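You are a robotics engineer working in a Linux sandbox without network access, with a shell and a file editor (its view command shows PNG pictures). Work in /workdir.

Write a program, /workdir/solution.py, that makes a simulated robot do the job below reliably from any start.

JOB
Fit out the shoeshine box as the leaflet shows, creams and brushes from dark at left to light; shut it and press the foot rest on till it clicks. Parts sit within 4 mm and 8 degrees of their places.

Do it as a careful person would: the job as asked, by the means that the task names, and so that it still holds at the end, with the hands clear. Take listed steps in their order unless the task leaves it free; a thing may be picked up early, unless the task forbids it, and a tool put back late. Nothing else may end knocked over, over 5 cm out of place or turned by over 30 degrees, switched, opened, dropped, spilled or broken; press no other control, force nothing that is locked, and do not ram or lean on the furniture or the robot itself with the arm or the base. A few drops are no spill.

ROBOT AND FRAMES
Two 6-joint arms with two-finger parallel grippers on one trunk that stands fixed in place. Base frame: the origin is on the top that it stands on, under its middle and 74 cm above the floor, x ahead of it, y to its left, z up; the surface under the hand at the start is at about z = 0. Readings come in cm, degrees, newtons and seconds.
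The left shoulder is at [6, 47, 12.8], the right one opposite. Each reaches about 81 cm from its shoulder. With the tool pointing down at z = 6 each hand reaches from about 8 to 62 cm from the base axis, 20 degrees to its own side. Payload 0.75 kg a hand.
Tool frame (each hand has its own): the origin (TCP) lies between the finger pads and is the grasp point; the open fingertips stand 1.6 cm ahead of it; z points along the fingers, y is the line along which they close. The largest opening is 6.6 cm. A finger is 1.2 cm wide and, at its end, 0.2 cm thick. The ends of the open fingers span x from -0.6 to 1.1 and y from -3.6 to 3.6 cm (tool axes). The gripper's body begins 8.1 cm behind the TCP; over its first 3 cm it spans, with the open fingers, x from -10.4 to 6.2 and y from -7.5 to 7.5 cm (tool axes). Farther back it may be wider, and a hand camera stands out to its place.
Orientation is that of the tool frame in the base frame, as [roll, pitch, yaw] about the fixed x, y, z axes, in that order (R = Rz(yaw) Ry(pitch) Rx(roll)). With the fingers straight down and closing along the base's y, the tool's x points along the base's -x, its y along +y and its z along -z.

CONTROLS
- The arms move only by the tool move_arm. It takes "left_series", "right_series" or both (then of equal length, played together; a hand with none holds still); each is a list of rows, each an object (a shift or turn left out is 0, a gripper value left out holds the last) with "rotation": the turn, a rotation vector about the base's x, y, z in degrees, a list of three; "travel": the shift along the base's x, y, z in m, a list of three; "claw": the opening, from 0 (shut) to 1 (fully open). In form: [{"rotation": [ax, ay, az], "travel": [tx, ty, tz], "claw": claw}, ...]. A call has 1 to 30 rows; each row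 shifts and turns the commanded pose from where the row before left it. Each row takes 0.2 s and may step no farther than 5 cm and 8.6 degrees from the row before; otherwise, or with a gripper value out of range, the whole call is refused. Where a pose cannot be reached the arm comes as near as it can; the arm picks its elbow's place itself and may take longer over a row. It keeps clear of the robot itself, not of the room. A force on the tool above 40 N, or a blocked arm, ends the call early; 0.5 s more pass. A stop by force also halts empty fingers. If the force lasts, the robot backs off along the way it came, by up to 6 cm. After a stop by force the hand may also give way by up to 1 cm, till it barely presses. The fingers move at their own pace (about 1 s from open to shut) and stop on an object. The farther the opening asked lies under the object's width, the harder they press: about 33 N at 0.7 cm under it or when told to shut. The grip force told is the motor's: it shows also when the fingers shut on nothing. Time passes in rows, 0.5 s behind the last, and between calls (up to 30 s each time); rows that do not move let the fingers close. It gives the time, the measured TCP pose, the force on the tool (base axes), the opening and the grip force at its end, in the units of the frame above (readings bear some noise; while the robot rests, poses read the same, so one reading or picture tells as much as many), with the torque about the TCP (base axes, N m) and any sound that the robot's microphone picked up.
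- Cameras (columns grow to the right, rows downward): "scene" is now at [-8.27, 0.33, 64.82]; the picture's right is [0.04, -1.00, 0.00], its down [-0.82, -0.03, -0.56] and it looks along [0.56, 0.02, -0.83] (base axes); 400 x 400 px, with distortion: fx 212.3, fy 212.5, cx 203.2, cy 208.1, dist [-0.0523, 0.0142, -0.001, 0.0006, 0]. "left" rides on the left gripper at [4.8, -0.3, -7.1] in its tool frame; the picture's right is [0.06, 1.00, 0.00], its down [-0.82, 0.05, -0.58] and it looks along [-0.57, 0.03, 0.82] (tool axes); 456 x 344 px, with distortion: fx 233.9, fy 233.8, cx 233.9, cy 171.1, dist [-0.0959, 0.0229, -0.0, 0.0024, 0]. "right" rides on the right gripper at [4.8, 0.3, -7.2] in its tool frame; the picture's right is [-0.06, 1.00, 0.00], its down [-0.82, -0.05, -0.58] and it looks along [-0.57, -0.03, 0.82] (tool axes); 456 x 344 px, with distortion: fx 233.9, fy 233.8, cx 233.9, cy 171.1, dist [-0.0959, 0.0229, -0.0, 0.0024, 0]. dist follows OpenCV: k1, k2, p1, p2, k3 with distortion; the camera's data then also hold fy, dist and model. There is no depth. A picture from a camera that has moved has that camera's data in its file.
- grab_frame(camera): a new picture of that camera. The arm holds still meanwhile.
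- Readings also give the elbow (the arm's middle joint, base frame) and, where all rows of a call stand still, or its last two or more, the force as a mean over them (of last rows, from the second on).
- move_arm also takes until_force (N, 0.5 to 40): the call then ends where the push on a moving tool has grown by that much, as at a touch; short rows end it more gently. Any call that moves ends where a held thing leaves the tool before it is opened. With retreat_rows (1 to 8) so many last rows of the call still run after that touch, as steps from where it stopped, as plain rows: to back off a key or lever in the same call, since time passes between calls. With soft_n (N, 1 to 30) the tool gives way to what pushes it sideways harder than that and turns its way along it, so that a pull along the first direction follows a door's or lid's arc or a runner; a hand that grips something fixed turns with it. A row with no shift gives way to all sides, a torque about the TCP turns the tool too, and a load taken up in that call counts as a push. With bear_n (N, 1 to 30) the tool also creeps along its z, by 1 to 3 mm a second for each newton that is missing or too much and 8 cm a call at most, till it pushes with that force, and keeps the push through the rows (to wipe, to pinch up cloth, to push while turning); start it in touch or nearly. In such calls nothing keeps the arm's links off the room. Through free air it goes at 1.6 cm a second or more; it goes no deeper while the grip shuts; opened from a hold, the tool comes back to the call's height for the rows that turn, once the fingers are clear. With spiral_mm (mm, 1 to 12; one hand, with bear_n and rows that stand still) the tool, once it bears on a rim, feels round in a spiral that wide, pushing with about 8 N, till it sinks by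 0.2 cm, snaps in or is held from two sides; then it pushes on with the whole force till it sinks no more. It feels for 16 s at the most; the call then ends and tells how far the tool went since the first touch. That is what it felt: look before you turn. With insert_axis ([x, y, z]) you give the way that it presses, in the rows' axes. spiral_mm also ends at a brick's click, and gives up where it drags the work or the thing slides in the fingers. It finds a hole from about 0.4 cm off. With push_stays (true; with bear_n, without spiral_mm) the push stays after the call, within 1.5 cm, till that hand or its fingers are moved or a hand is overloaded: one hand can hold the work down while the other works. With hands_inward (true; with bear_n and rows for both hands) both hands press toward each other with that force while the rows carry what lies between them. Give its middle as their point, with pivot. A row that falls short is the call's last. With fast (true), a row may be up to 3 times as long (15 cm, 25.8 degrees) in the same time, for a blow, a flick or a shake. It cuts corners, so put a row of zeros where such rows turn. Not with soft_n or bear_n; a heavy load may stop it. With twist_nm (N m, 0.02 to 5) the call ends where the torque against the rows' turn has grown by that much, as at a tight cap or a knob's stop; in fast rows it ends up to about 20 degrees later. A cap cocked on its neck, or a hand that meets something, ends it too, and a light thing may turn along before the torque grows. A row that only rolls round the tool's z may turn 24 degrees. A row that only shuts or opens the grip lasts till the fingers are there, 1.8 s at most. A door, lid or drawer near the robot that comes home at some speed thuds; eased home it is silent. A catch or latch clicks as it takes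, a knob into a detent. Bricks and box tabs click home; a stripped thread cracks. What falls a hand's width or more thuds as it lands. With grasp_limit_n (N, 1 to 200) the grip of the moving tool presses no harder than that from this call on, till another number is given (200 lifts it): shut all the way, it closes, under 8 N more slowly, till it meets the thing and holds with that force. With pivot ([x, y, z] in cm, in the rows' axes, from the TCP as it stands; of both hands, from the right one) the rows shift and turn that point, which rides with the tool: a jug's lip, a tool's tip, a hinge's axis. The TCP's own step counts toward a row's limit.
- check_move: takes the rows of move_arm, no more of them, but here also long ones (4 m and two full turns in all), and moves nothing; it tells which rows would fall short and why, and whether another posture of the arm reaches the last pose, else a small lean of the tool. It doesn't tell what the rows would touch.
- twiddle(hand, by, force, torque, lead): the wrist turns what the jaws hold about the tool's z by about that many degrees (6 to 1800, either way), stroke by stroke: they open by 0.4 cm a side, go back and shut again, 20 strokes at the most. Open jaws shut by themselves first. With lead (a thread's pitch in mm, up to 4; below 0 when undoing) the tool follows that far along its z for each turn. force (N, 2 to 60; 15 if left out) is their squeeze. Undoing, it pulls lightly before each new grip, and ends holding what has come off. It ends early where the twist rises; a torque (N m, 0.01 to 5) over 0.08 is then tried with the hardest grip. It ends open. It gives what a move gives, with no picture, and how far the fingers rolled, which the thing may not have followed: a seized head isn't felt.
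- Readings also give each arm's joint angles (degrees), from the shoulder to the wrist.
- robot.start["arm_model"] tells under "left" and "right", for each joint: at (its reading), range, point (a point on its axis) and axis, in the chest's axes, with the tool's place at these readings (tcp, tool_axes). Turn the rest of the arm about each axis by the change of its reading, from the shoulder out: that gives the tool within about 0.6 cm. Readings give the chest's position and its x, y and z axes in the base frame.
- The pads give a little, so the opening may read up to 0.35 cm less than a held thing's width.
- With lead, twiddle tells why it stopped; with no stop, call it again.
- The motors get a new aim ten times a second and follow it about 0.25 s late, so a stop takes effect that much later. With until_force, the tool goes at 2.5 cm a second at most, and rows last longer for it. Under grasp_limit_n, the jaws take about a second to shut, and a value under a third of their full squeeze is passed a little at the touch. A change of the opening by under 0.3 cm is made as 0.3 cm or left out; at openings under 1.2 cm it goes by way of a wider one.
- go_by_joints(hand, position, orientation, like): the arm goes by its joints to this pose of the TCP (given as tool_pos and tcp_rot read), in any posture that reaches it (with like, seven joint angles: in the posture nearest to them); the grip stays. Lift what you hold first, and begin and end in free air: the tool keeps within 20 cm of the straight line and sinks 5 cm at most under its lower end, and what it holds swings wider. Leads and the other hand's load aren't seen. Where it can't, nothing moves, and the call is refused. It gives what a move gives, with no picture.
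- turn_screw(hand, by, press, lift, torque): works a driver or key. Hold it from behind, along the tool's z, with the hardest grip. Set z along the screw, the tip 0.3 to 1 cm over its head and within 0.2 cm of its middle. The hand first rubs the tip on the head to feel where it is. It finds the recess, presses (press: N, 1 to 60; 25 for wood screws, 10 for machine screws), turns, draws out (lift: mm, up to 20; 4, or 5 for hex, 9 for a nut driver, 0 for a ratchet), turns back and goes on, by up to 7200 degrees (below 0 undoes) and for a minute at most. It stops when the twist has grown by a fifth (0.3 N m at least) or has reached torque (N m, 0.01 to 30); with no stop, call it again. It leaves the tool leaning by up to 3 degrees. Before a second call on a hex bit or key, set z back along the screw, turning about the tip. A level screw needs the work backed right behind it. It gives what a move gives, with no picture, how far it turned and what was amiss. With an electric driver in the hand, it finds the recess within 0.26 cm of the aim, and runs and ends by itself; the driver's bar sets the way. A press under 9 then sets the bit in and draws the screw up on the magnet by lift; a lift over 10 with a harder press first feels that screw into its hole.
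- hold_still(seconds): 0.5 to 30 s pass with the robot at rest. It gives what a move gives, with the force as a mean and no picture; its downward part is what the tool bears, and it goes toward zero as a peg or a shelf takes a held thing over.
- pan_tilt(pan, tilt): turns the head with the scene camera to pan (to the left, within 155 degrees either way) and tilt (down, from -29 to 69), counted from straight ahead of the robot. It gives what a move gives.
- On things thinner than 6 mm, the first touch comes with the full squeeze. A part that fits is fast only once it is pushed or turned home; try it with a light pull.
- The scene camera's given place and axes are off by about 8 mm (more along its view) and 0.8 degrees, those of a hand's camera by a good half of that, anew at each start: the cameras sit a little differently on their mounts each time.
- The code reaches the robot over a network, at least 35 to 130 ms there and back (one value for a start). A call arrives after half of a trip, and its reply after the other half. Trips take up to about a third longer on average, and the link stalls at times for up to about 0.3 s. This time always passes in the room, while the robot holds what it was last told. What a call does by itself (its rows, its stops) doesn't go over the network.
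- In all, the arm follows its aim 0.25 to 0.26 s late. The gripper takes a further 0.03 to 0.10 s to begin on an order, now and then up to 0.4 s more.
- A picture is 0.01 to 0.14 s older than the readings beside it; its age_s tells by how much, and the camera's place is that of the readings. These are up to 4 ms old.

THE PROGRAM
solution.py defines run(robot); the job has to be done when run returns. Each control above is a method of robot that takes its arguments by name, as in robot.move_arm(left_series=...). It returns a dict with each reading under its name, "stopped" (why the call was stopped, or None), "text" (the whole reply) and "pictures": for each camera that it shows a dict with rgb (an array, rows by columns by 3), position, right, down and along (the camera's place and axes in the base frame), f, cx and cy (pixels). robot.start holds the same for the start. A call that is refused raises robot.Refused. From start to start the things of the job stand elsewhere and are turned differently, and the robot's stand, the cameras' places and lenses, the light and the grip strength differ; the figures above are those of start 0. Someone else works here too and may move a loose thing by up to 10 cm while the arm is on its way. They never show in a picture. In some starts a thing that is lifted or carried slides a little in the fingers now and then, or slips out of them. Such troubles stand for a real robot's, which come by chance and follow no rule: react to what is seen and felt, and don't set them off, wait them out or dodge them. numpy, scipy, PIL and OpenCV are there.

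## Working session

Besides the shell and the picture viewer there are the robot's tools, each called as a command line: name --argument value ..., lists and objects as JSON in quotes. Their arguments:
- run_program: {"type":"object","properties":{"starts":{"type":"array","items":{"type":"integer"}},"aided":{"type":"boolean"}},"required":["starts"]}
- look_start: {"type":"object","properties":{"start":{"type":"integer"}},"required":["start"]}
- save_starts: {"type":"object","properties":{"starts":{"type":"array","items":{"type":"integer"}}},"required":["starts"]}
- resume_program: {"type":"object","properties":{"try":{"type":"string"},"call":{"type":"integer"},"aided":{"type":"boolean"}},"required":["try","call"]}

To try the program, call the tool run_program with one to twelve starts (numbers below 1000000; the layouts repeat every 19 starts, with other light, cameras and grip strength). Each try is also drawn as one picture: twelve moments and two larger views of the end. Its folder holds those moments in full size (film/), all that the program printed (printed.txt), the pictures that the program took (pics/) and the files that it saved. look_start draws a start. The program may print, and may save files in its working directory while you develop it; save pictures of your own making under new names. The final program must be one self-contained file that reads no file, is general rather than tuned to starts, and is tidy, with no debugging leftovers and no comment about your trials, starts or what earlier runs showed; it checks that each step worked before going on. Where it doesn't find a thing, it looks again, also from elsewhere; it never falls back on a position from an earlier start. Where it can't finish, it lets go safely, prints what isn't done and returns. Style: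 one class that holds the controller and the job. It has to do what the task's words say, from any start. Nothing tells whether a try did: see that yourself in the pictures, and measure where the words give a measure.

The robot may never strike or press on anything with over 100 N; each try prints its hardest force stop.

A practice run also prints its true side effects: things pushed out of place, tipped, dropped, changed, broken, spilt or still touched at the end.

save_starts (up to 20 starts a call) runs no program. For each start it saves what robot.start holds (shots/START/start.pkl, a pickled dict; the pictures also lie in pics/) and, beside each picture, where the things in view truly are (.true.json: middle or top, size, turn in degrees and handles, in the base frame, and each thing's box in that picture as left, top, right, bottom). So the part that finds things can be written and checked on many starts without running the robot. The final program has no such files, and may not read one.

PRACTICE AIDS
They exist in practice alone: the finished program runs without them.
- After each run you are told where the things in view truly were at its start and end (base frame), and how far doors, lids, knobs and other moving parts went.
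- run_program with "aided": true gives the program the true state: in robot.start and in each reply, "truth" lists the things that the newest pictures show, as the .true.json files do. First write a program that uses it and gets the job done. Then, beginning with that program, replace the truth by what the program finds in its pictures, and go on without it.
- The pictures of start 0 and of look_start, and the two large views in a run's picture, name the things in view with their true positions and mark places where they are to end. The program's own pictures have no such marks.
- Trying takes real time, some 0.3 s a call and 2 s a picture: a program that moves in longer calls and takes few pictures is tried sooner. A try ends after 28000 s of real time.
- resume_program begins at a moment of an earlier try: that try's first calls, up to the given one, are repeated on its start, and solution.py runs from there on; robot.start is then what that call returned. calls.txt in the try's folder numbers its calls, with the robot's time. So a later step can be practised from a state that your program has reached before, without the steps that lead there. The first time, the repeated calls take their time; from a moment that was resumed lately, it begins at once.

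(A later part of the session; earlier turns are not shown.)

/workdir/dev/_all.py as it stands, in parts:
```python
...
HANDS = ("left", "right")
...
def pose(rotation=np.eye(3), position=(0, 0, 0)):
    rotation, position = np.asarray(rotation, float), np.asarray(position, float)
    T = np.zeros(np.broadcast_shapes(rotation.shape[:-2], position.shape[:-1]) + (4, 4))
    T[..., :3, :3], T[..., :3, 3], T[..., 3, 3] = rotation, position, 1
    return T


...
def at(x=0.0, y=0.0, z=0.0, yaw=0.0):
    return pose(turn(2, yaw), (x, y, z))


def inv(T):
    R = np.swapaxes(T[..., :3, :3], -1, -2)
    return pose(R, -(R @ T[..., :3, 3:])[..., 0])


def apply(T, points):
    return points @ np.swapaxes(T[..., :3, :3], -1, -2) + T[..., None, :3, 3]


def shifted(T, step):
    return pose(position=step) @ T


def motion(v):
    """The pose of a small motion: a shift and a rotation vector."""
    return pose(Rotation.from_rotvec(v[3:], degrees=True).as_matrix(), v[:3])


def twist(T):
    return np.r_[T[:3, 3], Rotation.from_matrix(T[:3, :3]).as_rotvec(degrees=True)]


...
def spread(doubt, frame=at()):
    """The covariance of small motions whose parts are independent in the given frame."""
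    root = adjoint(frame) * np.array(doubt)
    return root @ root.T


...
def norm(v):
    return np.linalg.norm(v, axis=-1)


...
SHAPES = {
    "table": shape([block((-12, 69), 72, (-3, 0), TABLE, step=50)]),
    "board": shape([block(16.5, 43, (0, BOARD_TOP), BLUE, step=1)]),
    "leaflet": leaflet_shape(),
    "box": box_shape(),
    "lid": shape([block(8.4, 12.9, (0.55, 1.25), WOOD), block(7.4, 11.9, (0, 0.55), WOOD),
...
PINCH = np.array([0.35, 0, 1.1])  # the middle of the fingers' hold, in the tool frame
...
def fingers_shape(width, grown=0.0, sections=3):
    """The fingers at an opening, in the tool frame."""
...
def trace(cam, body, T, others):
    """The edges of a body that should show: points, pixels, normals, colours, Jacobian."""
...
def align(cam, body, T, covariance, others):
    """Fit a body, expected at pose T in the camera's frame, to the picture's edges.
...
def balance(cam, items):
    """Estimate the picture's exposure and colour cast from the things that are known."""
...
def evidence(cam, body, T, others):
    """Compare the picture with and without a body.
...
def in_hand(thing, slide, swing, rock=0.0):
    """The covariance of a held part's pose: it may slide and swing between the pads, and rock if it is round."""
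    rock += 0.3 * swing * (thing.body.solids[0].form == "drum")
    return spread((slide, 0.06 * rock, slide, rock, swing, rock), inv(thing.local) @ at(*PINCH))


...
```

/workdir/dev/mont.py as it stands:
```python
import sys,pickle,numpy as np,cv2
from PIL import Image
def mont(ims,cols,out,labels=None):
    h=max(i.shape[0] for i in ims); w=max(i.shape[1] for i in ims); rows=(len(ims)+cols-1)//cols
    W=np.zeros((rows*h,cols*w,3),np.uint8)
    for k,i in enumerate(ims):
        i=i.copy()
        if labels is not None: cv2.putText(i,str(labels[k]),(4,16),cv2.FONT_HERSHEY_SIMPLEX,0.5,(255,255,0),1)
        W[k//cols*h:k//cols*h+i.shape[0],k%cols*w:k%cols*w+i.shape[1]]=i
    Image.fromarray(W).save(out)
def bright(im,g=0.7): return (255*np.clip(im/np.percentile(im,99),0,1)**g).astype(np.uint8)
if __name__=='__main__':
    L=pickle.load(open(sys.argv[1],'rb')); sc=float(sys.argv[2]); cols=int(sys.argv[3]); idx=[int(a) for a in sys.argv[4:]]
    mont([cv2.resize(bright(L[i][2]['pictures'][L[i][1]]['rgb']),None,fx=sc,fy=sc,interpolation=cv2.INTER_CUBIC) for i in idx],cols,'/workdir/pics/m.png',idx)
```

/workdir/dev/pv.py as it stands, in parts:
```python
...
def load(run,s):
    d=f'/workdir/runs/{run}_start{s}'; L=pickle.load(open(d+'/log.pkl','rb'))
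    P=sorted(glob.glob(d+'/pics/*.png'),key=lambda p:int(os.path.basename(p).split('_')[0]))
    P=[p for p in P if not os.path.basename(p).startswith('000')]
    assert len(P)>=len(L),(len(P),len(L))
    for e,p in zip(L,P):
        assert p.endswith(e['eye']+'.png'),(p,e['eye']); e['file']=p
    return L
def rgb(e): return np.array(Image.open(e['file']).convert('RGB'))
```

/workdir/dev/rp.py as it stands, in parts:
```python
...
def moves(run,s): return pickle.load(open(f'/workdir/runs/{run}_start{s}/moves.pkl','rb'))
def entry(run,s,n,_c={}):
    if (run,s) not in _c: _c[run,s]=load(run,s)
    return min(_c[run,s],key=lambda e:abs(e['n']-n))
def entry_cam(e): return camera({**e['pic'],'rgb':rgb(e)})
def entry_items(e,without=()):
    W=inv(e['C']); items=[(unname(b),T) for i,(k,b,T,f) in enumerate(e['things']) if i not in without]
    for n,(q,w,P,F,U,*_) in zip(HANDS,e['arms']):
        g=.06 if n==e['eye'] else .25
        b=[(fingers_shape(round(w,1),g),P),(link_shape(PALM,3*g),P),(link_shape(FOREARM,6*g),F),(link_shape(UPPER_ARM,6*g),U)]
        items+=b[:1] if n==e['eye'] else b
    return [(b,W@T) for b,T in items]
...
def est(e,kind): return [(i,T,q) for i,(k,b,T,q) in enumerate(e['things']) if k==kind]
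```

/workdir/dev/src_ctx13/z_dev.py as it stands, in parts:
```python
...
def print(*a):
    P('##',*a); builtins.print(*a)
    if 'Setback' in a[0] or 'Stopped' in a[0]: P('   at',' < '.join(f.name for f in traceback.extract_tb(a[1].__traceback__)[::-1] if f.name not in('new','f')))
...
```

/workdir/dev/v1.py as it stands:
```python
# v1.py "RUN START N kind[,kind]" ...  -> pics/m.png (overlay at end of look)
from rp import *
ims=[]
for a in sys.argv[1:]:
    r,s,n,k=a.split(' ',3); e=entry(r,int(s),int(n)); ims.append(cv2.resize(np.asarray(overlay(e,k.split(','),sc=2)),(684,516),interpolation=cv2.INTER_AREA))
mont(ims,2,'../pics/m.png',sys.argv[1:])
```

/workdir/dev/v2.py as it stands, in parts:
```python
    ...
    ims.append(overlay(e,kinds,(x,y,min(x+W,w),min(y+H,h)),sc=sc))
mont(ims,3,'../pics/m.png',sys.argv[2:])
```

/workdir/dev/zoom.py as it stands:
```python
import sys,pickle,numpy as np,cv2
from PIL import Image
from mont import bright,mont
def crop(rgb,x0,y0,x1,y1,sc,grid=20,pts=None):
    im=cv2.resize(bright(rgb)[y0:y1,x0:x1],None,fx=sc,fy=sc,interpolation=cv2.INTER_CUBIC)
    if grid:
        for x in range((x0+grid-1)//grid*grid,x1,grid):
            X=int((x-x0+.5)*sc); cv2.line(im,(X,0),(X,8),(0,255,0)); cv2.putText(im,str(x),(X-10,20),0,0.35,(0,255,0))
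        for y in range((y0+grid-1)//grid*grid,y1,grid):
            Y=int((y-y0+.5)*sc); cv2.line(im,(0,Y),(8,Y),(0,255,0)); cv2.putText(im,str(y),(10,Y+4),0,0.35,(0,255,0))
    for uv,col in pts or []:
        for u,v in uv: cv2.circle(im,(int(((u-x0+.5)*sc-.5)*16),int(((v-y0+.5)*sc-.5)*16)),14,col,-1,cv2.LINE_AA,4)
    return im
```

View /workdir/pics/m.png

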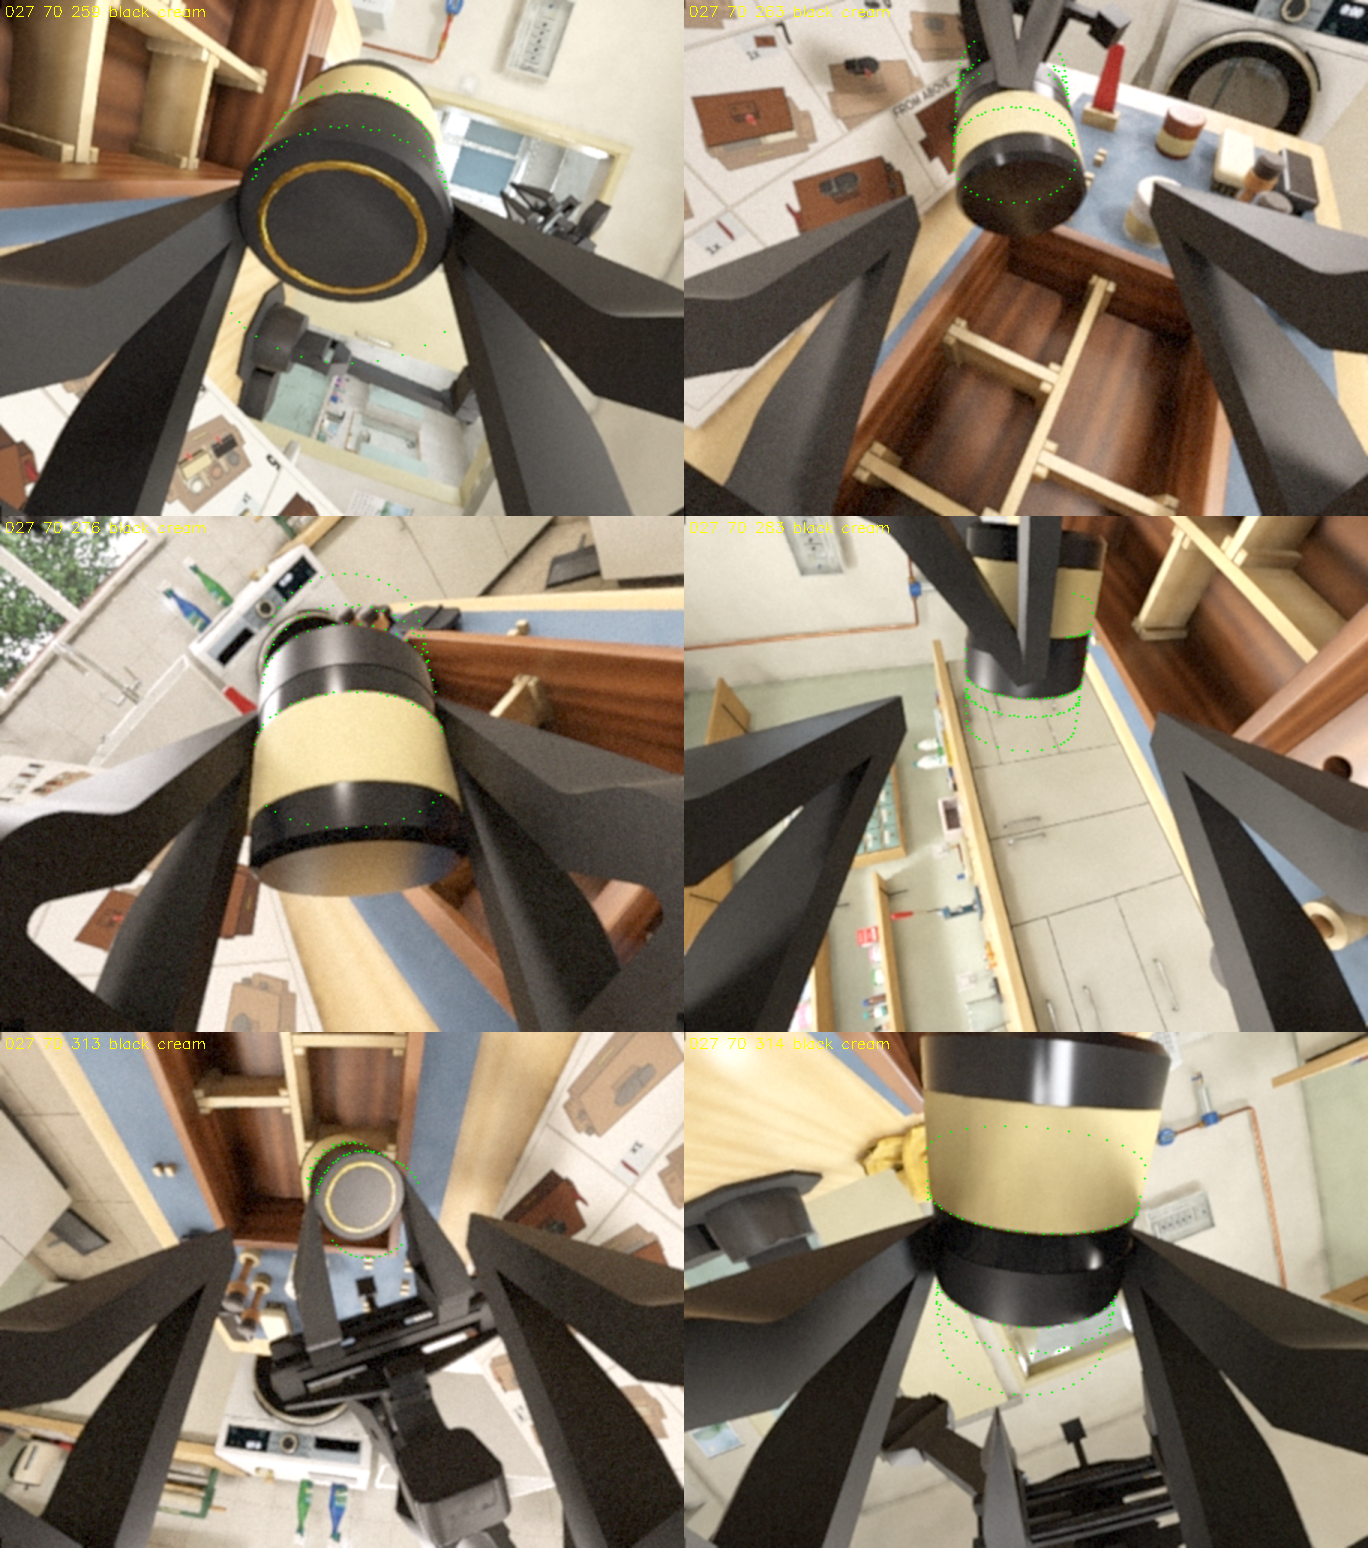

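```bash
cd /workdir/dev && cat lib.py | head -30; cat pv.py; cat > w1.py <<'EOF'
# w1.py RUN STARTS : wide in-hand search on every look at a held thing
from rp import *
import time
run=sys.argv[1]
def held_by(e,T):
    for n,(q,w,P,*_) in zip(HANDS,e['arms']):
        yield n,w,P
for s in map(int,sys.argv[2].split(',')):
    L=load(run,s); mv=moves(run,s)
    for e in L:
        if not e['last']: continue
        prev=[m for m in mv if m[0]<=e['n']]
        holders=[(n,P,w) for n,(q,w,P,*_) in zip(HANDS,e['arms']) if [m for m in prev if m[1]==n] and [m for m in prev if m[1]==n][-1][5]==e['last']]
        if not holders: continue
        n,P,w=holders[-1]
        c=[(i,T,q) for i,T,q in est(e,e['last'])]
        i,T,q=min(c,key=lambda x:norm(apply(x[1],SHAPES[e['last']].centre)[0]-P[:3,3]))
        if T[2,3]<9.5: continue
        body=SHAPES[e['last']]; cam=entry_cam(e); others=entry_items(e,[i]); W=inv(e['C'])
        balance(cam,entry_items(e))
        th=SimpleNamespace(body=body,local=inv(P)@T)
        noise=spread([.06]*3+[.4]*3,at(*body.centre))
        f0=align(cam,body,W@T,noise+in_hand(th,.05,.5),others)
        if not f0 or f0.amount<8: continue
        g0=evidence(cam,body,f0.pose,others)
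        res=[]
        for d in [(0,0,0),(1.2,0,0),(-1.2,0,0),(0,0,1.2),(0,0,-1.2)]:
            th.local=shifted(inv(P)@T,d)
            f=align(cam,body,W@P@th.local,noise+in_hand(th,.6,9),others)
            if f and f.amount>10: res.append((f.quality-.01*f.u@f.u,f,d))
        if not res: continue
        m,f,d=max(res,key=lambda r:r[0]); g=evidence(cam,body,f.pose,others)
        dd=twist(at(*-PINCH)@inv(P)@e['C']@f.pose@inv(inv(P)@T)@at(*PINCH))
        print(s,e['n'],e['last'],'own' if e['eye']==n else 'side','q %.2f g %.1f a %.0f -> %.2f g %.1f a %.0f'%(f0.quality,g0.gain,f0.amount,m,g.gain,f.amount),d,dd.round(1),'***' if m>max(.44,f0.quality+.1) and g.gain>g0.gain-.15 else '')
EOF
python3 w1.py 027 70 > /tmp/w70.txt; grep "black cream" /tmp/w70.txt | head -44
```

```text
import sys,pickle,json,time,glob,os
_src=''.join(open(f).read() for f in sorted(glob.glob('/workdir/src/[a-y]_*.py')))
open('/workdir/dev/_all.py','w').write(_src)
exec(compile(_src,'/workdir/dev/_all.py','exec'))
from zoom import crop
from mont import mont
np.set_printoptions(precision=2,suppress=True,linewidth=220)
def start(s): return pickle.load(open(f'/workdir/shots/{s}/start.pkl','rb'))
def truth(s): return json.load(open(f'/workdir/shots/{s}/pics/000_scene.true.json'))['things']
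LAYOUT=[('table',0,0,0,0),('board',50.5,3.85,0,0),('box',47,-.5,.9,0),('lid',50.5,-29.8,.9,90),('long divider',63,-1,.9,0),('short divider',39,21,.9,90),('short divider',39,26,.9,90),('short divider',39,31,.9,90),('black cream',49,30.5,.9,0),('brown cream',49,38.5,.9,0),('white cream',49,22.5,.9,0),('black brush',63.2,37.5,.9,0),('cream brush',56,37.5,.9,0),('dauber',56.5,21,.9,0),('dauber',56.5,27,.9,0),('shoe horn',39,39,.9,0),('foot rest',63.3,23.1,.9,0)]
def leaflet(s):
    t=[t for t in truth(s) if 'leaflet' in t['name']][0]; return at(*t['centre'][:2],0,t['yaw']-90)
def layout(s): return [(k,at(*v)) for k,*v in LAYOUT]+[('leaflet',leaflet(s))]
def draw(rgb,fits,box=None,sc=1):
    pts=[]
    for f in fits:
        if f is not None: e=f.edges; pts+=[(e.pixel[e.found>0.4],(0,255,0)),(e.pixel[e.found<=0.4],(255,0,255))]
    return crop(rgb,*(box or (0,0,rgb.shape[1],rgb.shape[0])),sc,0,pts)
# helpers to pair log entries with pictures
import pickle,glob,os,re,numpy as np
from PIL import Image
def load(run,s):
    d=f'/workdir/runs/{run}_start{s}'; L=pickle.load(open(d+'/log.pkl','rb'))
    P=sorted(glob.glob(d+'/pics/*.png'),key=lambda p:int(os.path.basename(p).split('_')[0]))
    P=[p for p in P if not os.path.basename(p).startswith('000')]
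    assert len(P)>=len(L),(len(P),len(L))
    for e,p in zip(L,P):
        assert p.endswith(e['eye']+'.png'),(p,e['eye']); e['file']=p
    return L
def rgb(e): return np.array(Image.open(e['file']).convert('RGB'))
70 259 black cream own q 0.42 g 1.1 a 57 -> 0.76 g 1.9 a 64 (0, 0, 1.2) [ 0.4  0.2  1.7 -4.6  1.8  0.5] ***
70 263 black cream side q 0.19 g 0.3 a 95 -> 0.56 g 1.1 a 104 (0, 0, 1.2) [ 0.3  0.1  1.5 -6.1  1.9  0.7] ***
70 265 black cream side q 0.13 g 0.5 a 96 -> 0.53 g 1.4 a 102 (0, 0, 1.2) [ 0.3  0.1  1.5 -6.9  1.1  1.2] ***
70 276 black cream own q 0.56 g 0.2 a 89 -> 0.46 g 0.4 a 69 (0, 0, -1.2) [  0.2   0.   -2.1   1.8 -22.3  -1. ] 
70 280 black cream own q 0.54 g -0.0 a 88 -> 0.63 g 2.2 a 96 (-1.2, 0, 0) [-1.1  0.  -0.2  0.4 15.9 -0.2] 
70 283 black cream side q 0.37 g -0.7 a 77 -> 0.69 g 1.5 a 42 (0, 0, -1.2) [-0.9  0.2 -1.9 -0.2  2.1  0.4] ***
70 285 black cream side q 0.41 g -0.7 a 74 -> 0.43 g -0.1 a 59 (0, 0, -1.2) [-0.3 -0.1 -0.7 -1.5  0.6  0.3] 
70 293 black cream own q 0.50 g -0.5 a 91 -> 0.71 g 1.9 a 83 (1.2, 0, 0) [ 2.   0.   0.2 -0.2  0.5  0.5] ***
70 296 black cream side q 0.35 g 0.6 a 69 -> 0.65 g 1.7 a 65 (1.2, 0, 0) [ 2.2  0.  -0.   0.3 -1.8  1. ] ***
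70 298 black cream side q 0.38 g 0.6 a 67 -> 0.69 g 1.7 a 65 (1.2, 0, 0) [ 2.2  0.1 -0.   0.8 -1.2  1.4] ***
70 310 black cream own q 0.54 g -0.5 a 91 -> 0.70 g 1.9 a 82 (1.2, 0, 0) [ 2.   0.   0.2 -0.2 -0.6  0.1] ***
70 313 black cream side q 0.48 g 1.0 a 59 -> 0.72 g 1.6 a 47 (1.2, 0, 0) [ 1.8 -0.  -0.2 -0.2 13.5 -5.4] ***
70 314 black cream own q 0.49 g -0.5 a 91 -> 0.70 g 1.9 a 83 (1.2, 0, 0) [ 2.   0.   0.2 -0.3 -0.1 -0.3] ***
70 316 black cream side q 0.30 g 0.7 a 65 -> 0.66 g 1.7 a 58 (1.2, 0, 0) [ 2.1 -0.   0.2  0.7 -1.3  0.9] ***
70 318 black cream side q 0.37 g 0.6 a 69 -> 0.68 g 1.7 a 65 (1.2, 0, 0) [ 2.1  0.1  0.   0.8 -2.3  0.2] ***
70 327 black cream own q 0.59 g -0.8 a 93 -> 0.55 g -0.8 a 92 (0, 0, 1.2) [-0.   0.   0.  -0.2 -0.3  0. ] 
70 330 black cream side q 0.50 g 0.7 a 61 -> 0.68 g 1.3 a 80 (1.2, 0, 0) [ 2.1  0.1  0.3  0.3 -3.2 -0.3] ***
70 331 black cream own q 0.59 g -0.8 a 95 -> 0.57 g -0.8 a 94 (0, 0, 0) [ 0.   0.   0.   0.1  0.8 -0.6] 
70 334 black cream side q 0.29 g 0.9 a 64 -> 0.60 g 1.5 a 64 (1.2, 0, 0) [ 2.   0.   0.3  0.2 -2.7 -0.5] ***
70 336 black cream side q 0.30 g 0.9 a 60 -> 0.66 g 1.7 a 66 (1.2, 0, 0) [ 1.9  0.   0.3  0.1 -2.7 -0.7] ***
70 348 black cream own q 0.54 g -0.5 a 92 -> 0.70 g 1.9 a 82 (1.2, 0, 0) [ 1.9 -0.   0.3 -0.1 -0.9 -0. ] ***
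70 351 black cream side q 0.55 g 1.1 a 58 -> 0.72 g 1.6 a 40 (1.2, 0, 0) [ 1.7  0.  -0.   0.  13.6 -3.7] ***
70 352 black cream own q 0.52 g -0.6 a 92 -> 0.69 g 1.8 a 82 (1.2, 0, 0) [ 1.9  0.   0.4 -0.1 -0.8 -0.1] ***
70 356 black cream side q 0.37 g 0.7 a 67 -> 0.62 g 1.7 a 66 (1.2, 0, 0) [ 2.1  0.   0.2  0.7 -2.3  0.8] ***
70 358 black cream side q 0.39 g 0.6 a 65 -> 0.65 g 1.7 a 68 (1.2, 0, 0) [ 2.1  0.1  0.2  1.1 -2.6  0.7] ***
70 370 black cream own q 0.49 g -1.1 a 95 -> 0.68 g 1.4 a 84 (1.2, 0, 0) [ 1.9  0.   0.4 -0.2 -1.   0.4] ***
70 373 black cream side q 0.61 g 0.7 a 63 -> 0.64 g 0.7 a 61 (0, 0, 0) [ 0.6  0.  -0.2  0.2 -2.7 -0.3] 
70 374 black cream own q 0.48 g -1.0 a 98 -> 0.68 g 1.3 a 83 (1.2, 0, 0) [ 2.   0.   0.3 -0.1  0.3  0.4] ***
70 377 black cream side q 0.36 g 0.9 a 65 -> 0.63 g 1.7 a 62 (1.2, 0, 0) [ 2.1 -0.   0.3 -0.1  0.3  0.1] ***
70 379 black cream side q 0.37 g 0.9 a 65 -> 0.66 g 1.9 a 63 (1.2, 0, 0) [ 2.2 -0.   0.2 -0.3  0.7  0.2] ***
70 389 black cream own q 0.47 g -1.2 a 96 -> 0.69 g 1.2 a 85 (1.2, 0, 0) [ 1.9  0.   0.4 -0.3 -1.   0.4] ***
70 392 black cream side q 0.58 g 0.8 a 65 -> 0.67 g 1.6 a 78 (1.2, 0, 0) [ 2.2  0.   0.3  0.  -0.4 -0.1] 
70 393 black cream own q 0.50 g -1.2 a 99 -> 0.69 g 1.1 a 85 (1.2, 0, 0) [ 2.   0.   0.4 -0.3 -0.2  0.5] ***
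70 395 black cream side q 0.57 g 1.0 a 62 -> 0.69 g 1.6 a 79 (1.2, 0, 0) [2.2 0.  0.3 0.1 0.4 0.3] ***
70 397 black cream side q 0.58 g 0.9 a 60 -> 0.69 g 1.4 a 62 (0, 0, 1.2) [ 1.3 -0.   0.5  0.   3.1  0.3] ***
70 406 black cream own q 0.47 g -1.3 a 98 -> 0.69 g 1.2 a 85 (1.2, 0, 0) [ 1.9  0.   0.4 -0.2 -0.5  0.1] ***
70 409 black cream side q 0.65 g 1.5 a 57 -> 0.67 g 1.7 a 59 (1.2, 0, 0) [ 1.   0.2  0.   0.   0.9 -1. ] 
70 410 black cream own q 0.19 g -0.2 a 90 -> 0.65 g 1.1 a 86 (1.2, 0, 0) [ 0.9  0.3  0.1 -0.1  1.7 -2.4] ***
70 413 black cream own q 0.73 g 1.7 a 84 -> 0.74 g 1.7 a 85 (0, 0, 0) [ 0.   0.   0.  -0.1  1.2 -0.5] 
70 415 black cream side q 0.68 g 1.6 a 102 -> 0.68 g 1.6 a 101 (0, 0, 0) [ 0.   0.1 -0.  -0.1 -0.1 -0.8] 
70 416 black cream own q 0.73 g 1.7 a 85 -> 0.73 g 1.7 a 85 (0, 0, 0) [ 0.   0.   0.  -0.   0.9 -0. ] 
70 419 black cream own q 0.73 g 2.5 a 90 -> 0.73 g 2.5 a 92 (0, 0, 0) [ 0.  -0.   0.  -0.   0.3  0. ] 
70 421 black cream side q 0.64 g 0.7 a 97 -> 0.64 g 0.7 a 98 (0, 0, 0) [-0.1  0.1 -0.  -0.2 -0.5 -0.1] 
70 422 black cream own q 0.72 g 2.5 a 89 -> 0.73 g 2.5 a 92 (0, 0, 0) [ 0.  -0.   0.   0.1  0.6  0.1] 
```

```bash
cd /workdir/dev && (python3 w1.py 027 67,74,75,77 > /tmp/wa.txt & python3 w1.py 027 78,79,80,81 > /tmp/wb.txt; wait); cat /tmp/wa.txt /tmp/wb.txt | wc -l; cat /tmp/wa.txt /tmp/wb.txt /tmp/w70.txt| grep '\*\*\*' | grep -v "^70.*black cream"; grep -B12 -A12 "is not to be made out" ../runs/027_start77/dev.txt | cut -c1-180
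```

```text
504
67 149 short divider side q 0.47 g 1.7 a 34 -> 0.59 g 2.0 a 34 (0, 0, -1.2) [ 0.1 -0.  -0.8  0.1  6.6 -0.1] ***
67 426 black brush own q 0.77 g 2.9 a 37 -> 0.88 g 3.2 a 35 (0, 0, 0) [ 0.2 -0.   0.2 -0.   1.2  0. ] ***
67 641 dauber own q 0.54 g 2.9 a 57 -> 0.64 g 2.9 a 50 (0, 0, -1.2) [ 0.  -0.  -0.1  0.2 -0.6 -0.2] ***
75 572 foot rest own q 0.60 g 2.9 a 48 -> 0.71 g 2.9 a 38 (1.2, 0, 0) [ 0.  -0.  -0.1 -0.   0.1  0. ] ***
77 99 short divider side q 0.36 g -1.4 a 20 -> 0.52 g -1.2 a 14 (0, 0, 1.2) [ 0.1  0.   1.3  0.  -0.5  0. ] ***
77 113 short divider own q 0.50 g 0.0 a 9 -> 0.60 g 0.1 a 14 (0, 0, 0) [-0.2 -0.   0.4  0.1  2.4 -0. ] ***
77 241 short divider own q 0.22 g 1.9 a 19 -> 0.51 g 1.8 a 21 (0, 0, -1.2) [ 0.3  0.  -1.6 -0.1  3.4 -0. ] ***
77 297 black cream side q 0.66 g 0.9 a 89 -> 0.77 g 0.9 a 81 (-1.2, 0, 0) [-0.  -0.  -0.  -0.1  0.2  0.1] ***
77 310 black cream side q 0.42 g 0.7 a 78 -> 0.65 g 1.4 a 86 (0, 0, 1.2) [ 0.4  0.3  0.8 -0.9  0.4 -0.3] ***
77 312 black cream side q 0.46 g 0.8 a 69 -> 0.64 g 1.3 a 81 (0, 0, 1.2) [ 0.4  0.2  0.8 -0.7  0.3 -0.2] ***
77 320 black cream own q 0.67 g 1.0 a 85 -> 0.77 g 1.2 a 88 (0, 0, 0) [-0.5  0.1  0.4 -0.  -3.2  0.3] ***
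77 433 black brush side q 0.29 g 0.4 a 56 -> 0.65 g 0.4 a 36 (0, 0, -1.2) [-0.  -0.1 -1.2  0.1  9.3  0.2] ***
77 435 black brush side q 0.51 g 0.5 a 56 -> 0.70 g 0.5 a 46 (0, 0, -1.2) [-0.1  0.  -0.3  0.   3.9  0. ] ***
77 446 black brush side q 0.42 g 1.1 a 41 -> 0.71 g 1.2 a 40 (0, 0, 0) [ 0.   0.  -0.4 -0.1 -3.4 -0. ] ***
77 448 black brush side q 0.58 g 1.2 a 40 -> 0.77 g 1.2 a 41 (0, 0, 0) [ 0.1  0.  -0.1 -0.1 -2.8 -0. ] ***
77 460 black brush own q 0.38 g 2.1 a 58 -> 0.51 g 2.0 a 40 (-1.2, 0, 0) [-0.9 -0.   0.3 -0.1  3.1 -0.2] ***
77 539 cream brush own q 0.46 g 2.8 a 80 -> 0.57 g 3.0 a 77 (0, 0, 1.2) [-0.   0.   0.9  0.  -8.4  0.1] ***
78 372 black brush own q 0.68 g 2.9 a 34 -> 0.79 g 3.3 a 33 (0, 0, 0) [ 0.3 -0.   0.2 -0.   2.4 -0. ] ***
78 406 cream brush side q 0.60 g 2.1 a 68 -> 0.72 g 2.1 a 53 (-1.2, 0, 0) [-1.5 -0.   0.3  0.  -0.2  0. ] ***
79 638 dauber own q 0.57 g 2.5 a 58 -> 0.68 g 2.6 a 49 (0, 0, -1.2) [ 0.  -0.  -0.1 -0.2 -0.4 -0. ] ***
80 59 long divider own q 0.53 g 2.9 a 29 -> 0.68 g 2.8 a 20 (0, 0, -1.2) [ 0.5 -0.  -0.2 -0.   0.3 -0.1] ***
80 172 short divider own q 0.67 g 1.5 a 16 -> 0.79 g 1.5 a 16 (0, 0, 0) [ 0.1 -0.  -0.1 -0.1  0.8 -0.1] ***
70 216 short divider side q 0.72 g 2.3 a 22 -> 0.87 g 2.4 a 21 (0, 0, -1.2) [ 0.2 -0.  -0.9 -0.   0.1 -0. ] ***
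70 692 lid own q 0.41 g 1.3 a 130 -> 0.64 g 1.7 a 132 (0, 0, 1.2) [-0.2 -0.1  1.   0.3 -4.6 -0.2] ***
70 695 lid side q 0.10 g 0.9 a 117 -> 0.51 g 1.5 a 126 (0, 0, 1.2) [-0.6 -0.2  1.   0.3 -4.7 -0.1] ***
70 697 lid side q 0.13 g 0.9 a 87 -> 0.54 g 1.5 a 118 (0, 0, 1.2) [-0.6 -0.2  1.   0.3 -4.7 -0.1] ***
70 712 lid own q 0.22 g 0.5 a 69 -> 0.55 g 0.8 a 94 (0, 0, 1.2) [ 0.6  0.   0.6  0.3  0.9 -0.1] ***
  look 473 right box 0.59 | q 0.60 [-0.03  0.07 -0.01  0.04  0.06 -1.65] bad: []
  look 474 left box 0.66 | q 0.76 [ 0.04  0.08 -0.02  0.06  0.08 -1.4 ] bad: []
  sits True 0.30 [ 0.04  0.08 -0.02  0.06  0.08 -1.4 ]
STEP 8 cream brush call 474 clock 820.9 cpu 65
 plan left 1.33 p[55.8 38.7  4.7] z[-0.   -0.17 -0.98] cam[ 0.   1.  -0.2] [ -5.  34.  75. -11.  70.  88.]
  look 478 scene box 0.65 | None None bad: []
  look 479 left box 0.64 | q 0.70 [55.79 37.86  0.88  0.01  0.06  0.1 ] bad: ['dauber']
  look 481 left box 0.64 | q 0.68 [55.8  37.87  0.86  0.04  0.04  0.15] bad: ['lid']
  shut 483 left 3.9
 holds 483 left width 3.9 miss [-0.05 -0.03 -0.08  0.53  0.03 -0.25]
  look 485 left box 0.69 | q 0.00 [55.38 37.89  3.59  0.44  0.88 -0.01] bad: ['cream brush']
 forget 488 cream brush [ 52.2  40.1   1.2  -0.3   0.1 122.6]
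## Setback: the cream brush is not to be made out in the fingers
   at watch < pick_up < fetch < do_step < work
RECOVER 490
  look 492 scene box 0.65 | None None bad: []
  look 495 left box 0.80 | None None bad: []
  hint [52.  39.7  2.6]
  look 497 left box 0.75 | None None bad: []
  hint [52.1 39.7  2.6]
  look 500 left box 0.79 | None None bad: []
 adopt 500 left cream brush [ 52.1  39.6   0.9  -0.    0.  121.5] together sc358 c[52.1 39.6  2.6] tilt 0 TRUE [([52.3, 39.3, 2.6], 0)]
STEP 8 cream brush call 500 clock 893.5 cpu 88
 plan left 1.63 p[51.2 39.1  4.7] z[ 0.15  0.09 -0.98] cam[-0.8 -0.5 -0.2] [-13.  22.  96.   8.  55. -49.]
  look 503 scene box 0.68 | None None bad: []
  look 504 left box None | q 0.69 [ 52.12  39.74   0.85   0.03   0.19 121.48] bad: []
  look 506 left box None | q 0.68 [ 52.17  39.79   0.8    0.     0.18 121.43] bad: []
  shut 508 left 3.9
 holds 508 left width 3.9 miss [ 0.07 -0.02 -0.03 -0.09 -0.12  0.22]
  look 510 left box None | q 0.00 [ 52.08  39.95   3.75   0.64   0.27 122.18] bad: ['cream brush']
 forget 513 cream brush [ 51.9  37.1   1.3   0.    0.1 100.6]
## Setback: the cream brush is not to be made out in the fingers
   at watch < pick_up < fetch < do_step < work
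RECOVER 515
  look 517 scene box 0.67 | None None bad: []
  look 520 left box 0.74 | None None bad: []
  hint [51.8 37.5  2.6]
  look 522 left box 0.67 | None None bad: ['dauber']
  hint [51.8 37.3  2.6]
  look 524 left box 0.62 | q 0.44 [56.31 27.47  0.89 -0.07 -0.02 46.92] bad: []
 adopt 524 left cream brush [ 51.8  37.3   0.9  -0.   -0.  100. ] together sc388 c[51.8 37.3  2.6] tilt 0 TRUE [([51.9, 37.0, 2.6], 0)]
STEP 8 cream brush call 524 clock 952.8 cpu 112
 plan left 1.62 p[50.8 37.1  4.7] z[ 0.17  0.03 -0.98] cam[-1.  -0.2 -0.2] [-14.  21.  98.   5.  53. -27.]
  look 527 scene box 0.68 | None None bad: []
```

```bash
cd /workdir/dev && python3 v1.py "027 77 485 cream brush" "027 77 510 cream brush" "027 77 539 cream brush" "027 77 433 black brush" "027 78 406 cream brush" "027 70 216 short divider"; grep -n "" ../runs/027_start77/dev.txt | sed -n '/STEP 8 cream brush call 524/,/STEP 9/p' | cut -c1-170
```

```text
423:STEP 8 cream brush call 524 clock 952.8 cpu 112
424: plan left 1.62 p[50.8 37.1  4.7] z[ 0.17  0.03 -0.98] cam[-1.  -0.2 -0.2] [-14.  21.  98.   5.  53. -27.]
425:  look 527 scene box 0.68 | None None bad: []
426:  wide 528 left foot rest q0.62 leap 0.5 [ 0.42  0.25 -0.01  0.08 -0.04 -1.1 ]
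427:  look 528 left box None | q 0.67 [51.76 37.5   0.85  0.02  0.07 99.97] bad: []
428:  look 530 left box None | q 0.67 [51.79 37.51  0.81 -0.01 -0.01 99.86] bad: []
429:  shut 533 left 3.9
430: holds 533 left width 3.9 miss [ 0.05  0.01 -0.    0.18  0.05  0.21]
431:  look 535 left box None | q 0.38 [ 51.62  37.8    3.92   1.47   0.97 100.54] bad: []
432: put left [ 0.12  0.    1.11  0.   -6.    0.  ] p[50.1  7.3  6.4] z[ 0.1  -0.2  -0.97] cam[ 0.   1.  -0.2] [-40.  45.  52.  -5.  71.  53.]
433:  look 538 right box 0.55 | q 0.57 [ 0.07  0.24  8.8  -0.22 -5.91 -0.48] bad: []
434:  look 539 left box 0.60 | q 0.45 [ 0.11  0.29  8.77  0.48 -6.02 -0.13] bad: []
435:    glide 540 [ 0.2   0.02  7.59  0.25 -5.67 -0.13] F [2.0, -2.3, 1.1] 3.9
436:    glide 541 [ 0.15 -0.07  5.16 -0.05 -5.69  0.06] F [6.6, -5.4, -0.2] 3.9
437:  look 542 right box 0.58 | q 0.65 [ 0.15 -0.06  5.15  0.02 -5.67  0.07] bad: []
438:  look 543 left box 0.66 | q 0.55 [ 0.06  0.02  5.17  0.19 -5.79  0.04] bad: []
439:    glide 544 [ 0.09  0.06  2.3   0.24 -6.34  0.01] F [2.7, -2.3, 0.6] 3.9
440:  look 545 right box 0.61 | q 0.71 [ 0.09  0.07  2.29  0.25 -6.48  0.  ] bad: []
441:  look 546 left box 0.56 | q 0.55 [-0.    0.16  2.29  0.23 -6.5  -0.03] bad: []
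442:    glide 547 [ 0.16 -0.16  1.82 -0.4  -6.54 -0.15] F [-4.2, 3.4, 0.1] 3.9
443:    glide 548 [ 0.04  0.01  2.34 -0.06 -5.88 -0.2 ] F [-4.7, 4.0, -1.3] 3.9
444:    glide 549 [ 0.14  0.1   1.05  0.21 -5.99 -0.04] F [3.2, -0.2, 0.9] 3.9
445:  look 552 right box 0.62 | q 0.87 [ 0.2   0.11  0.01  0.04 -0.   -0.38] bad: []
446:  look 553 left box 0.63 | q 0.92 [ 0.11  0.11  0.01  0.07 -0.04 -0.37] bad: []
447:  sits True 0.50 [ 0.11  0.11  0.01  0.07 -0.04 -0.37]
448:  look 556 right box 0.62 | None None bad: ['short divider']
449:  look 560 left box 0.67 | None None bad: []
450:STEP 9 lid call 560 clock 1014.7 cpu 116
```

View /workdir/pics/m.png

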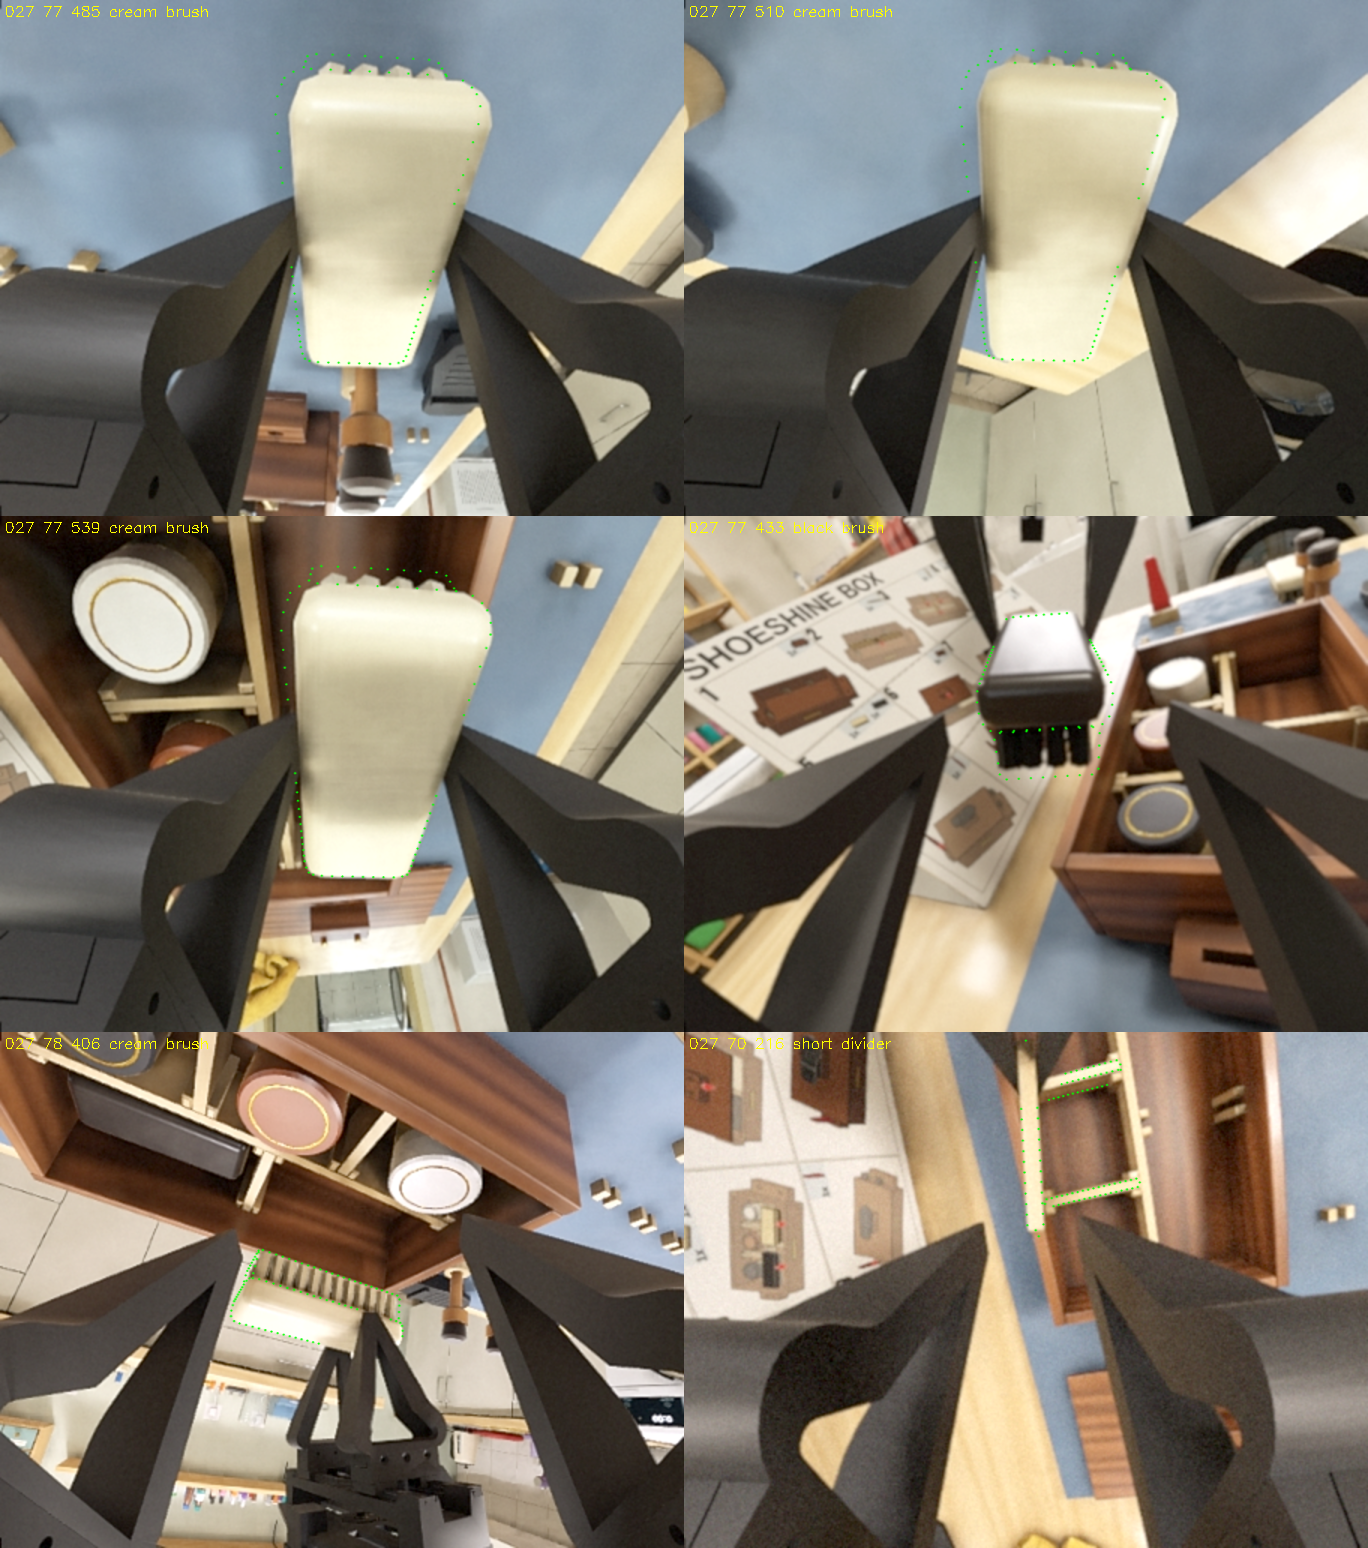

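```bash
cd /workdir/dev && cat > m1.py <<'EOF'
# m1.py RUN STARTS [v]: where the own fingers are seen, relative to where the filter has them
from rp import *
run=sys.argv[1]
for s in map(int,sys.argv[2].split(',')):
    L=load(run,s); R={'left':[],'right':[]}
    for e in L:
        if e['eye']=='scene': continue
        q,w,P,*_=e['arms'][HANDS.index(e['eye'])]
        if w<6.4: continue
        cam=entry_cam(e); T=inv(e['C'])@P
        f=align(cam,fingers_shape(round(w,2),sections=2),T,spread([.2,.2,.2,.5,.5,.5]),[])
        if not f: continue
        d=twist(at(*-PINCH)@inv(T)@f.pose@at(*PINCH)); R[e['eye']].append(np.r_[e['n'],f.quality,d,twist(inv(P)@e['C'])[:3]])
    for h,r in R.items():
        r=np.array(r)
        if len(sys.argv)>3: print(h); print(r[::max(1,len(r)//14)])
        print(s,h,len(r),'q %.2f'%np.median(r[:,1]),'first',np.median(r[:3,2:8],0),'late',np.median(r[len(r)//2:,2:8],0))
EOF
python3 m1.py 027 77 v; python3 m1.py 027 67,70,74,75,78,79,80,81
```

```text
left
[[ 10.     0.44   0.    -0.01  -0.02   0.03   0.17  -0.11   4.97  -0.51  -6.78]
 [ 20.     0.42   0.06  -0.07  -0.19   0.1    0.3   -0.24   4.97  -0.53  -6.78]
 [112.     0.42   0.03  -0.04  -0.05   0.01   0.21  -0.24   4.98  -0.54  -6.81]
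 [158.     0.36   0.08  -0.1   -0.2   -0.03   0.2   -0.46   4.98  -0.56  -6.81]
 [173.     0.41  -0.23   0.28   0.69  -0.02   0.19   0.97   4.98  -0.56  -6.81]
 [270.     0.45  -0.21   0.27   0.62  -0.11   0.39   0.96   4.98  -0.6   -6.82]
 [283.     0.4    0.09  -0.12  -0.22   0.05   0.26  -0.52   4.98  -0.6   -6.82]
 [312.     0.41   0.02  -0.07  -0.03  -0.26   0.19  -0.45   4.99  -0.62  -6.82]
 [346.     0.4   -0.21   0.27   0.62  -0.12   0.22   0.95   5.    -0.61  -6.83]
 [359.     0.43   0.08  -0.1   -0.24  -0.     0.19  -0.44   5.    -0.61  -6.83]
 [500.     0.5   -0.21   0.24   0.63  -0.17   0.23   0.86   5.02  -0.65  -6.85]
 [524.     0.46  -0.2    0.24   0.62  -0.07   0.2    0.87   5.02  -0.65  -6.85]
 [609.     0.47  -0.2    0.24   0.64  -0.21   0.22   0.81   5.03  -0.66  -6.86]
 [648.     0.47  -0.19   0.22   0.61  -0.14   0.22   0.79   5.03  -0.66  -6.86]
 [775.     0.48  -0.18   0.23   0.58  -0.08   0.25   0.96   5.03  -0.66  -6.88]
 [789.     0.47  -0.19   0.22   0.61  -0.14   0.27   0.87   5.04  -0.67  -6.88]]
77 left 47 q 0.44 first [ 0.06 -0.06 -0.19 -0.07  0.12 -0.32] late [-0.19  0.23  0.61 -0.13  0.22  0.87]
right
[[ 13.     0.52   0.     0.01  -0.01   0.02   0.03   0.04   4.75  -0.23  -6.86]
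 [ 69.     0.47   0.01   0.     0.04   0.03   0.3    0.01   4.72  -0.23  -6.89]
 [194.     0.49   0.     0.03   0.05   0.09   0.33   0.19   4.72  -0.18  -6.88]
 [210.     0.46  -0.01   0.02   0.09   0.27   0.34   0.18   4.72  -0.17  -6.87]
 [223.     0.48  -0.01   0.02   0.1    0.19   0.31   0.21   4.72  -0.17  -6.87]
 [297.     0.49  -0.     0.01   0.     0.14   0.31   0.25   4.7   -0.2   -6.87]
 [372.     0.52   0.    -0.     0.    -0.01   0.33  -0.02   4.69  -0.22  -6.88]
 [402.     0.48   0.01   0.    -0.07   0.47   0.32   0.44   4.7   -0.23  -6.88]
 [459.     0.51  -0.01  -0.01   0.     0.     0.28  -0.     4.7   -0.25  -6.87]
 [538.     0.44  -0.03  -0.02   0.06   0.13   0.2    0.01   4.7   -0.26  -6.87]
 [556.     0.51  -0.02  -0.01   0.04  -0.08   0.16   0.01   4.7   -0.26  -6.87]
 [634.     0.52  -0.01  -0.01   0.01   0.     0.21   0.04   4.7   -0.26  -6.88]
 [684.     0.53  -0.01  -0.     0.     0.     0.26   0.09   4.7   -0.26  -6.88]
 [701.     0.54  -0.02  -0.01   0.03  -0.1    0.27   0.02   4.7   -0.26  -6.88]
 [727.     0.47  -0.02  -0.01   0.06  -0.04   0.25   0.05   4.7   -0.26  -6.88]]
77 right 58 q 0.49 first [ 0.01  0.   -0.    0.02  0.23  0.04] late [-0.01 -0.01  0.03  0.01  0.25  0.01]
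67 left 45 q 0.50 first [ 0.02  0.   -0.03  0.09  0.19  0.16] late [ 0.02 -0.02 -0.07  0.27  0.33  0.1 ]
67 right 56 q 0.55 first [-0.    0.    0.01 -0.04  0.07 -0.03] late [-0.03  0.02 -0.01 -0.02  0.3  -0.02]
70 left 45 q 0.55 first [0.01 0.   0.01 0.11 0.11 0.14] late [ 0.01  0.01 -0.02  0.06  0.23  0.05]
70 right 71 q 0.51 first [ 0.01 -0.01 -0.01  0.09  0.21 -0.01] late [-0.01 -0.03 -0.06 -0.08  0.23 -0.1 ]
74 left 45 q 0.54 first [-0.    0.01  0.01 -0.09  0.07  0.08] late [-0.01  0.01 -0.01 -0.15  0.2  -0.05]
74 right 55 q 0.51 first [ 0.    0.01  0.01 -0.06  0.15  0.03] late [ 0.    0.    0.04 -0.06  0.25 -0.02]
75 left 45 q 0.55 first [ 0.    0.    0.03 -0.02  0.19  0.1 ] late [-0.01 -0.02 -0.    0.06  0.29  0.  ]
75 right 48 q 0.54 first [-0.    0.    0.04 -0.03  0.05 -0.03] late [-0.01  0.03  0.01  0.01  0.31  0.02]
78 left 42 q 0.52 first [-0.   -0.    0.03  0.13  0.11  0.02] late [-0.01  0.01 -0.02  0.1   0.25  0.07]
78 right 63 q 0.50 first [ 0.   -0.   -0.   -0.08  0.07 -0.11] late [ 0.   -0.    0.01 -0.08  0.1  -0.08]
79 left 45 q 0.50 first [ 0.    0.02 -0.01  0.01  0.2   0.21] late [-0.01 -0.   -0.02  0.17  0.19  0.13]
79 right 51 q 0.52 first [ 0.01 -0.01 -0.   -0.04  0.1  -0.11] late [ 0.01  0.02  0.02 -0.11  0.41 -0.01]
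80 left 54 q 0.65 first [ 0.01  0.01 -0.03 -0.18  0.17  0.04] late [ 0.01 -0.01 -0.02  0.06  0.23  0.03]
80 right 46 q 0.54 first [ 0.    0.01  0.03 -0.09  0.1  -0.02] late [-0.02  0.02  0.02 -0.15  0.34  0.01]
81 left 192 q 0.53 first [-0.02 -0.    0.1  -0.01 -0.01 -0.08] late [-0.04  0.04  0.04  0.08  0.24  0.05]
81 right 314 q 0.53 first [-0.01 -0.02  0.04  0.14  0.08 -0.11] late [ 0.02  0.    0.01 -0.04  0.2  -0.05]
```

```bash
cd /workdir/dev && cat > m2.py <<'EOF'
from rp import *
ims=[];lab=[]
for run,s,n in (('027',77,10),('027',77,500),('027',75,10)):
    e=entry(run,s,n); q,w,P,*_=e['arms'][HANDS.index(e['eye'])]; cam=entry_cam(e); T=inv(e['C'])@P; B=fingers_shape(round(w,2),sections=2)
    for d in ((0,0,0,0,0,0),(-.2,.24,.63,-.17,.23,.86)):
        if s==75 and d[0]: continue
        T1=T@at(*PINCH)@motion(np.array(d,float))@at(*-PINCH)
        f=align(cam,B,T1,spread([.03]*3+[.1]*3),[]); lab.append('%d %d %s q%.2f'%(s,n,d[2],f.quality))
        im=(255*(rgb(e)/255.)**.6).astype(np.uint8)
        ims.append(cv2.resize(np.asarray(crop(im,0,0,456,344,2,0,[(trace(cam,B,f.pose,[]).pixel,(0,255,0))])),(684,516),interpolation=cv2.INTER_AREA))
mont(ims,2,'../pics/m.png',lab)
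EOF
python3 m2.py
```

```text
(no output)
```

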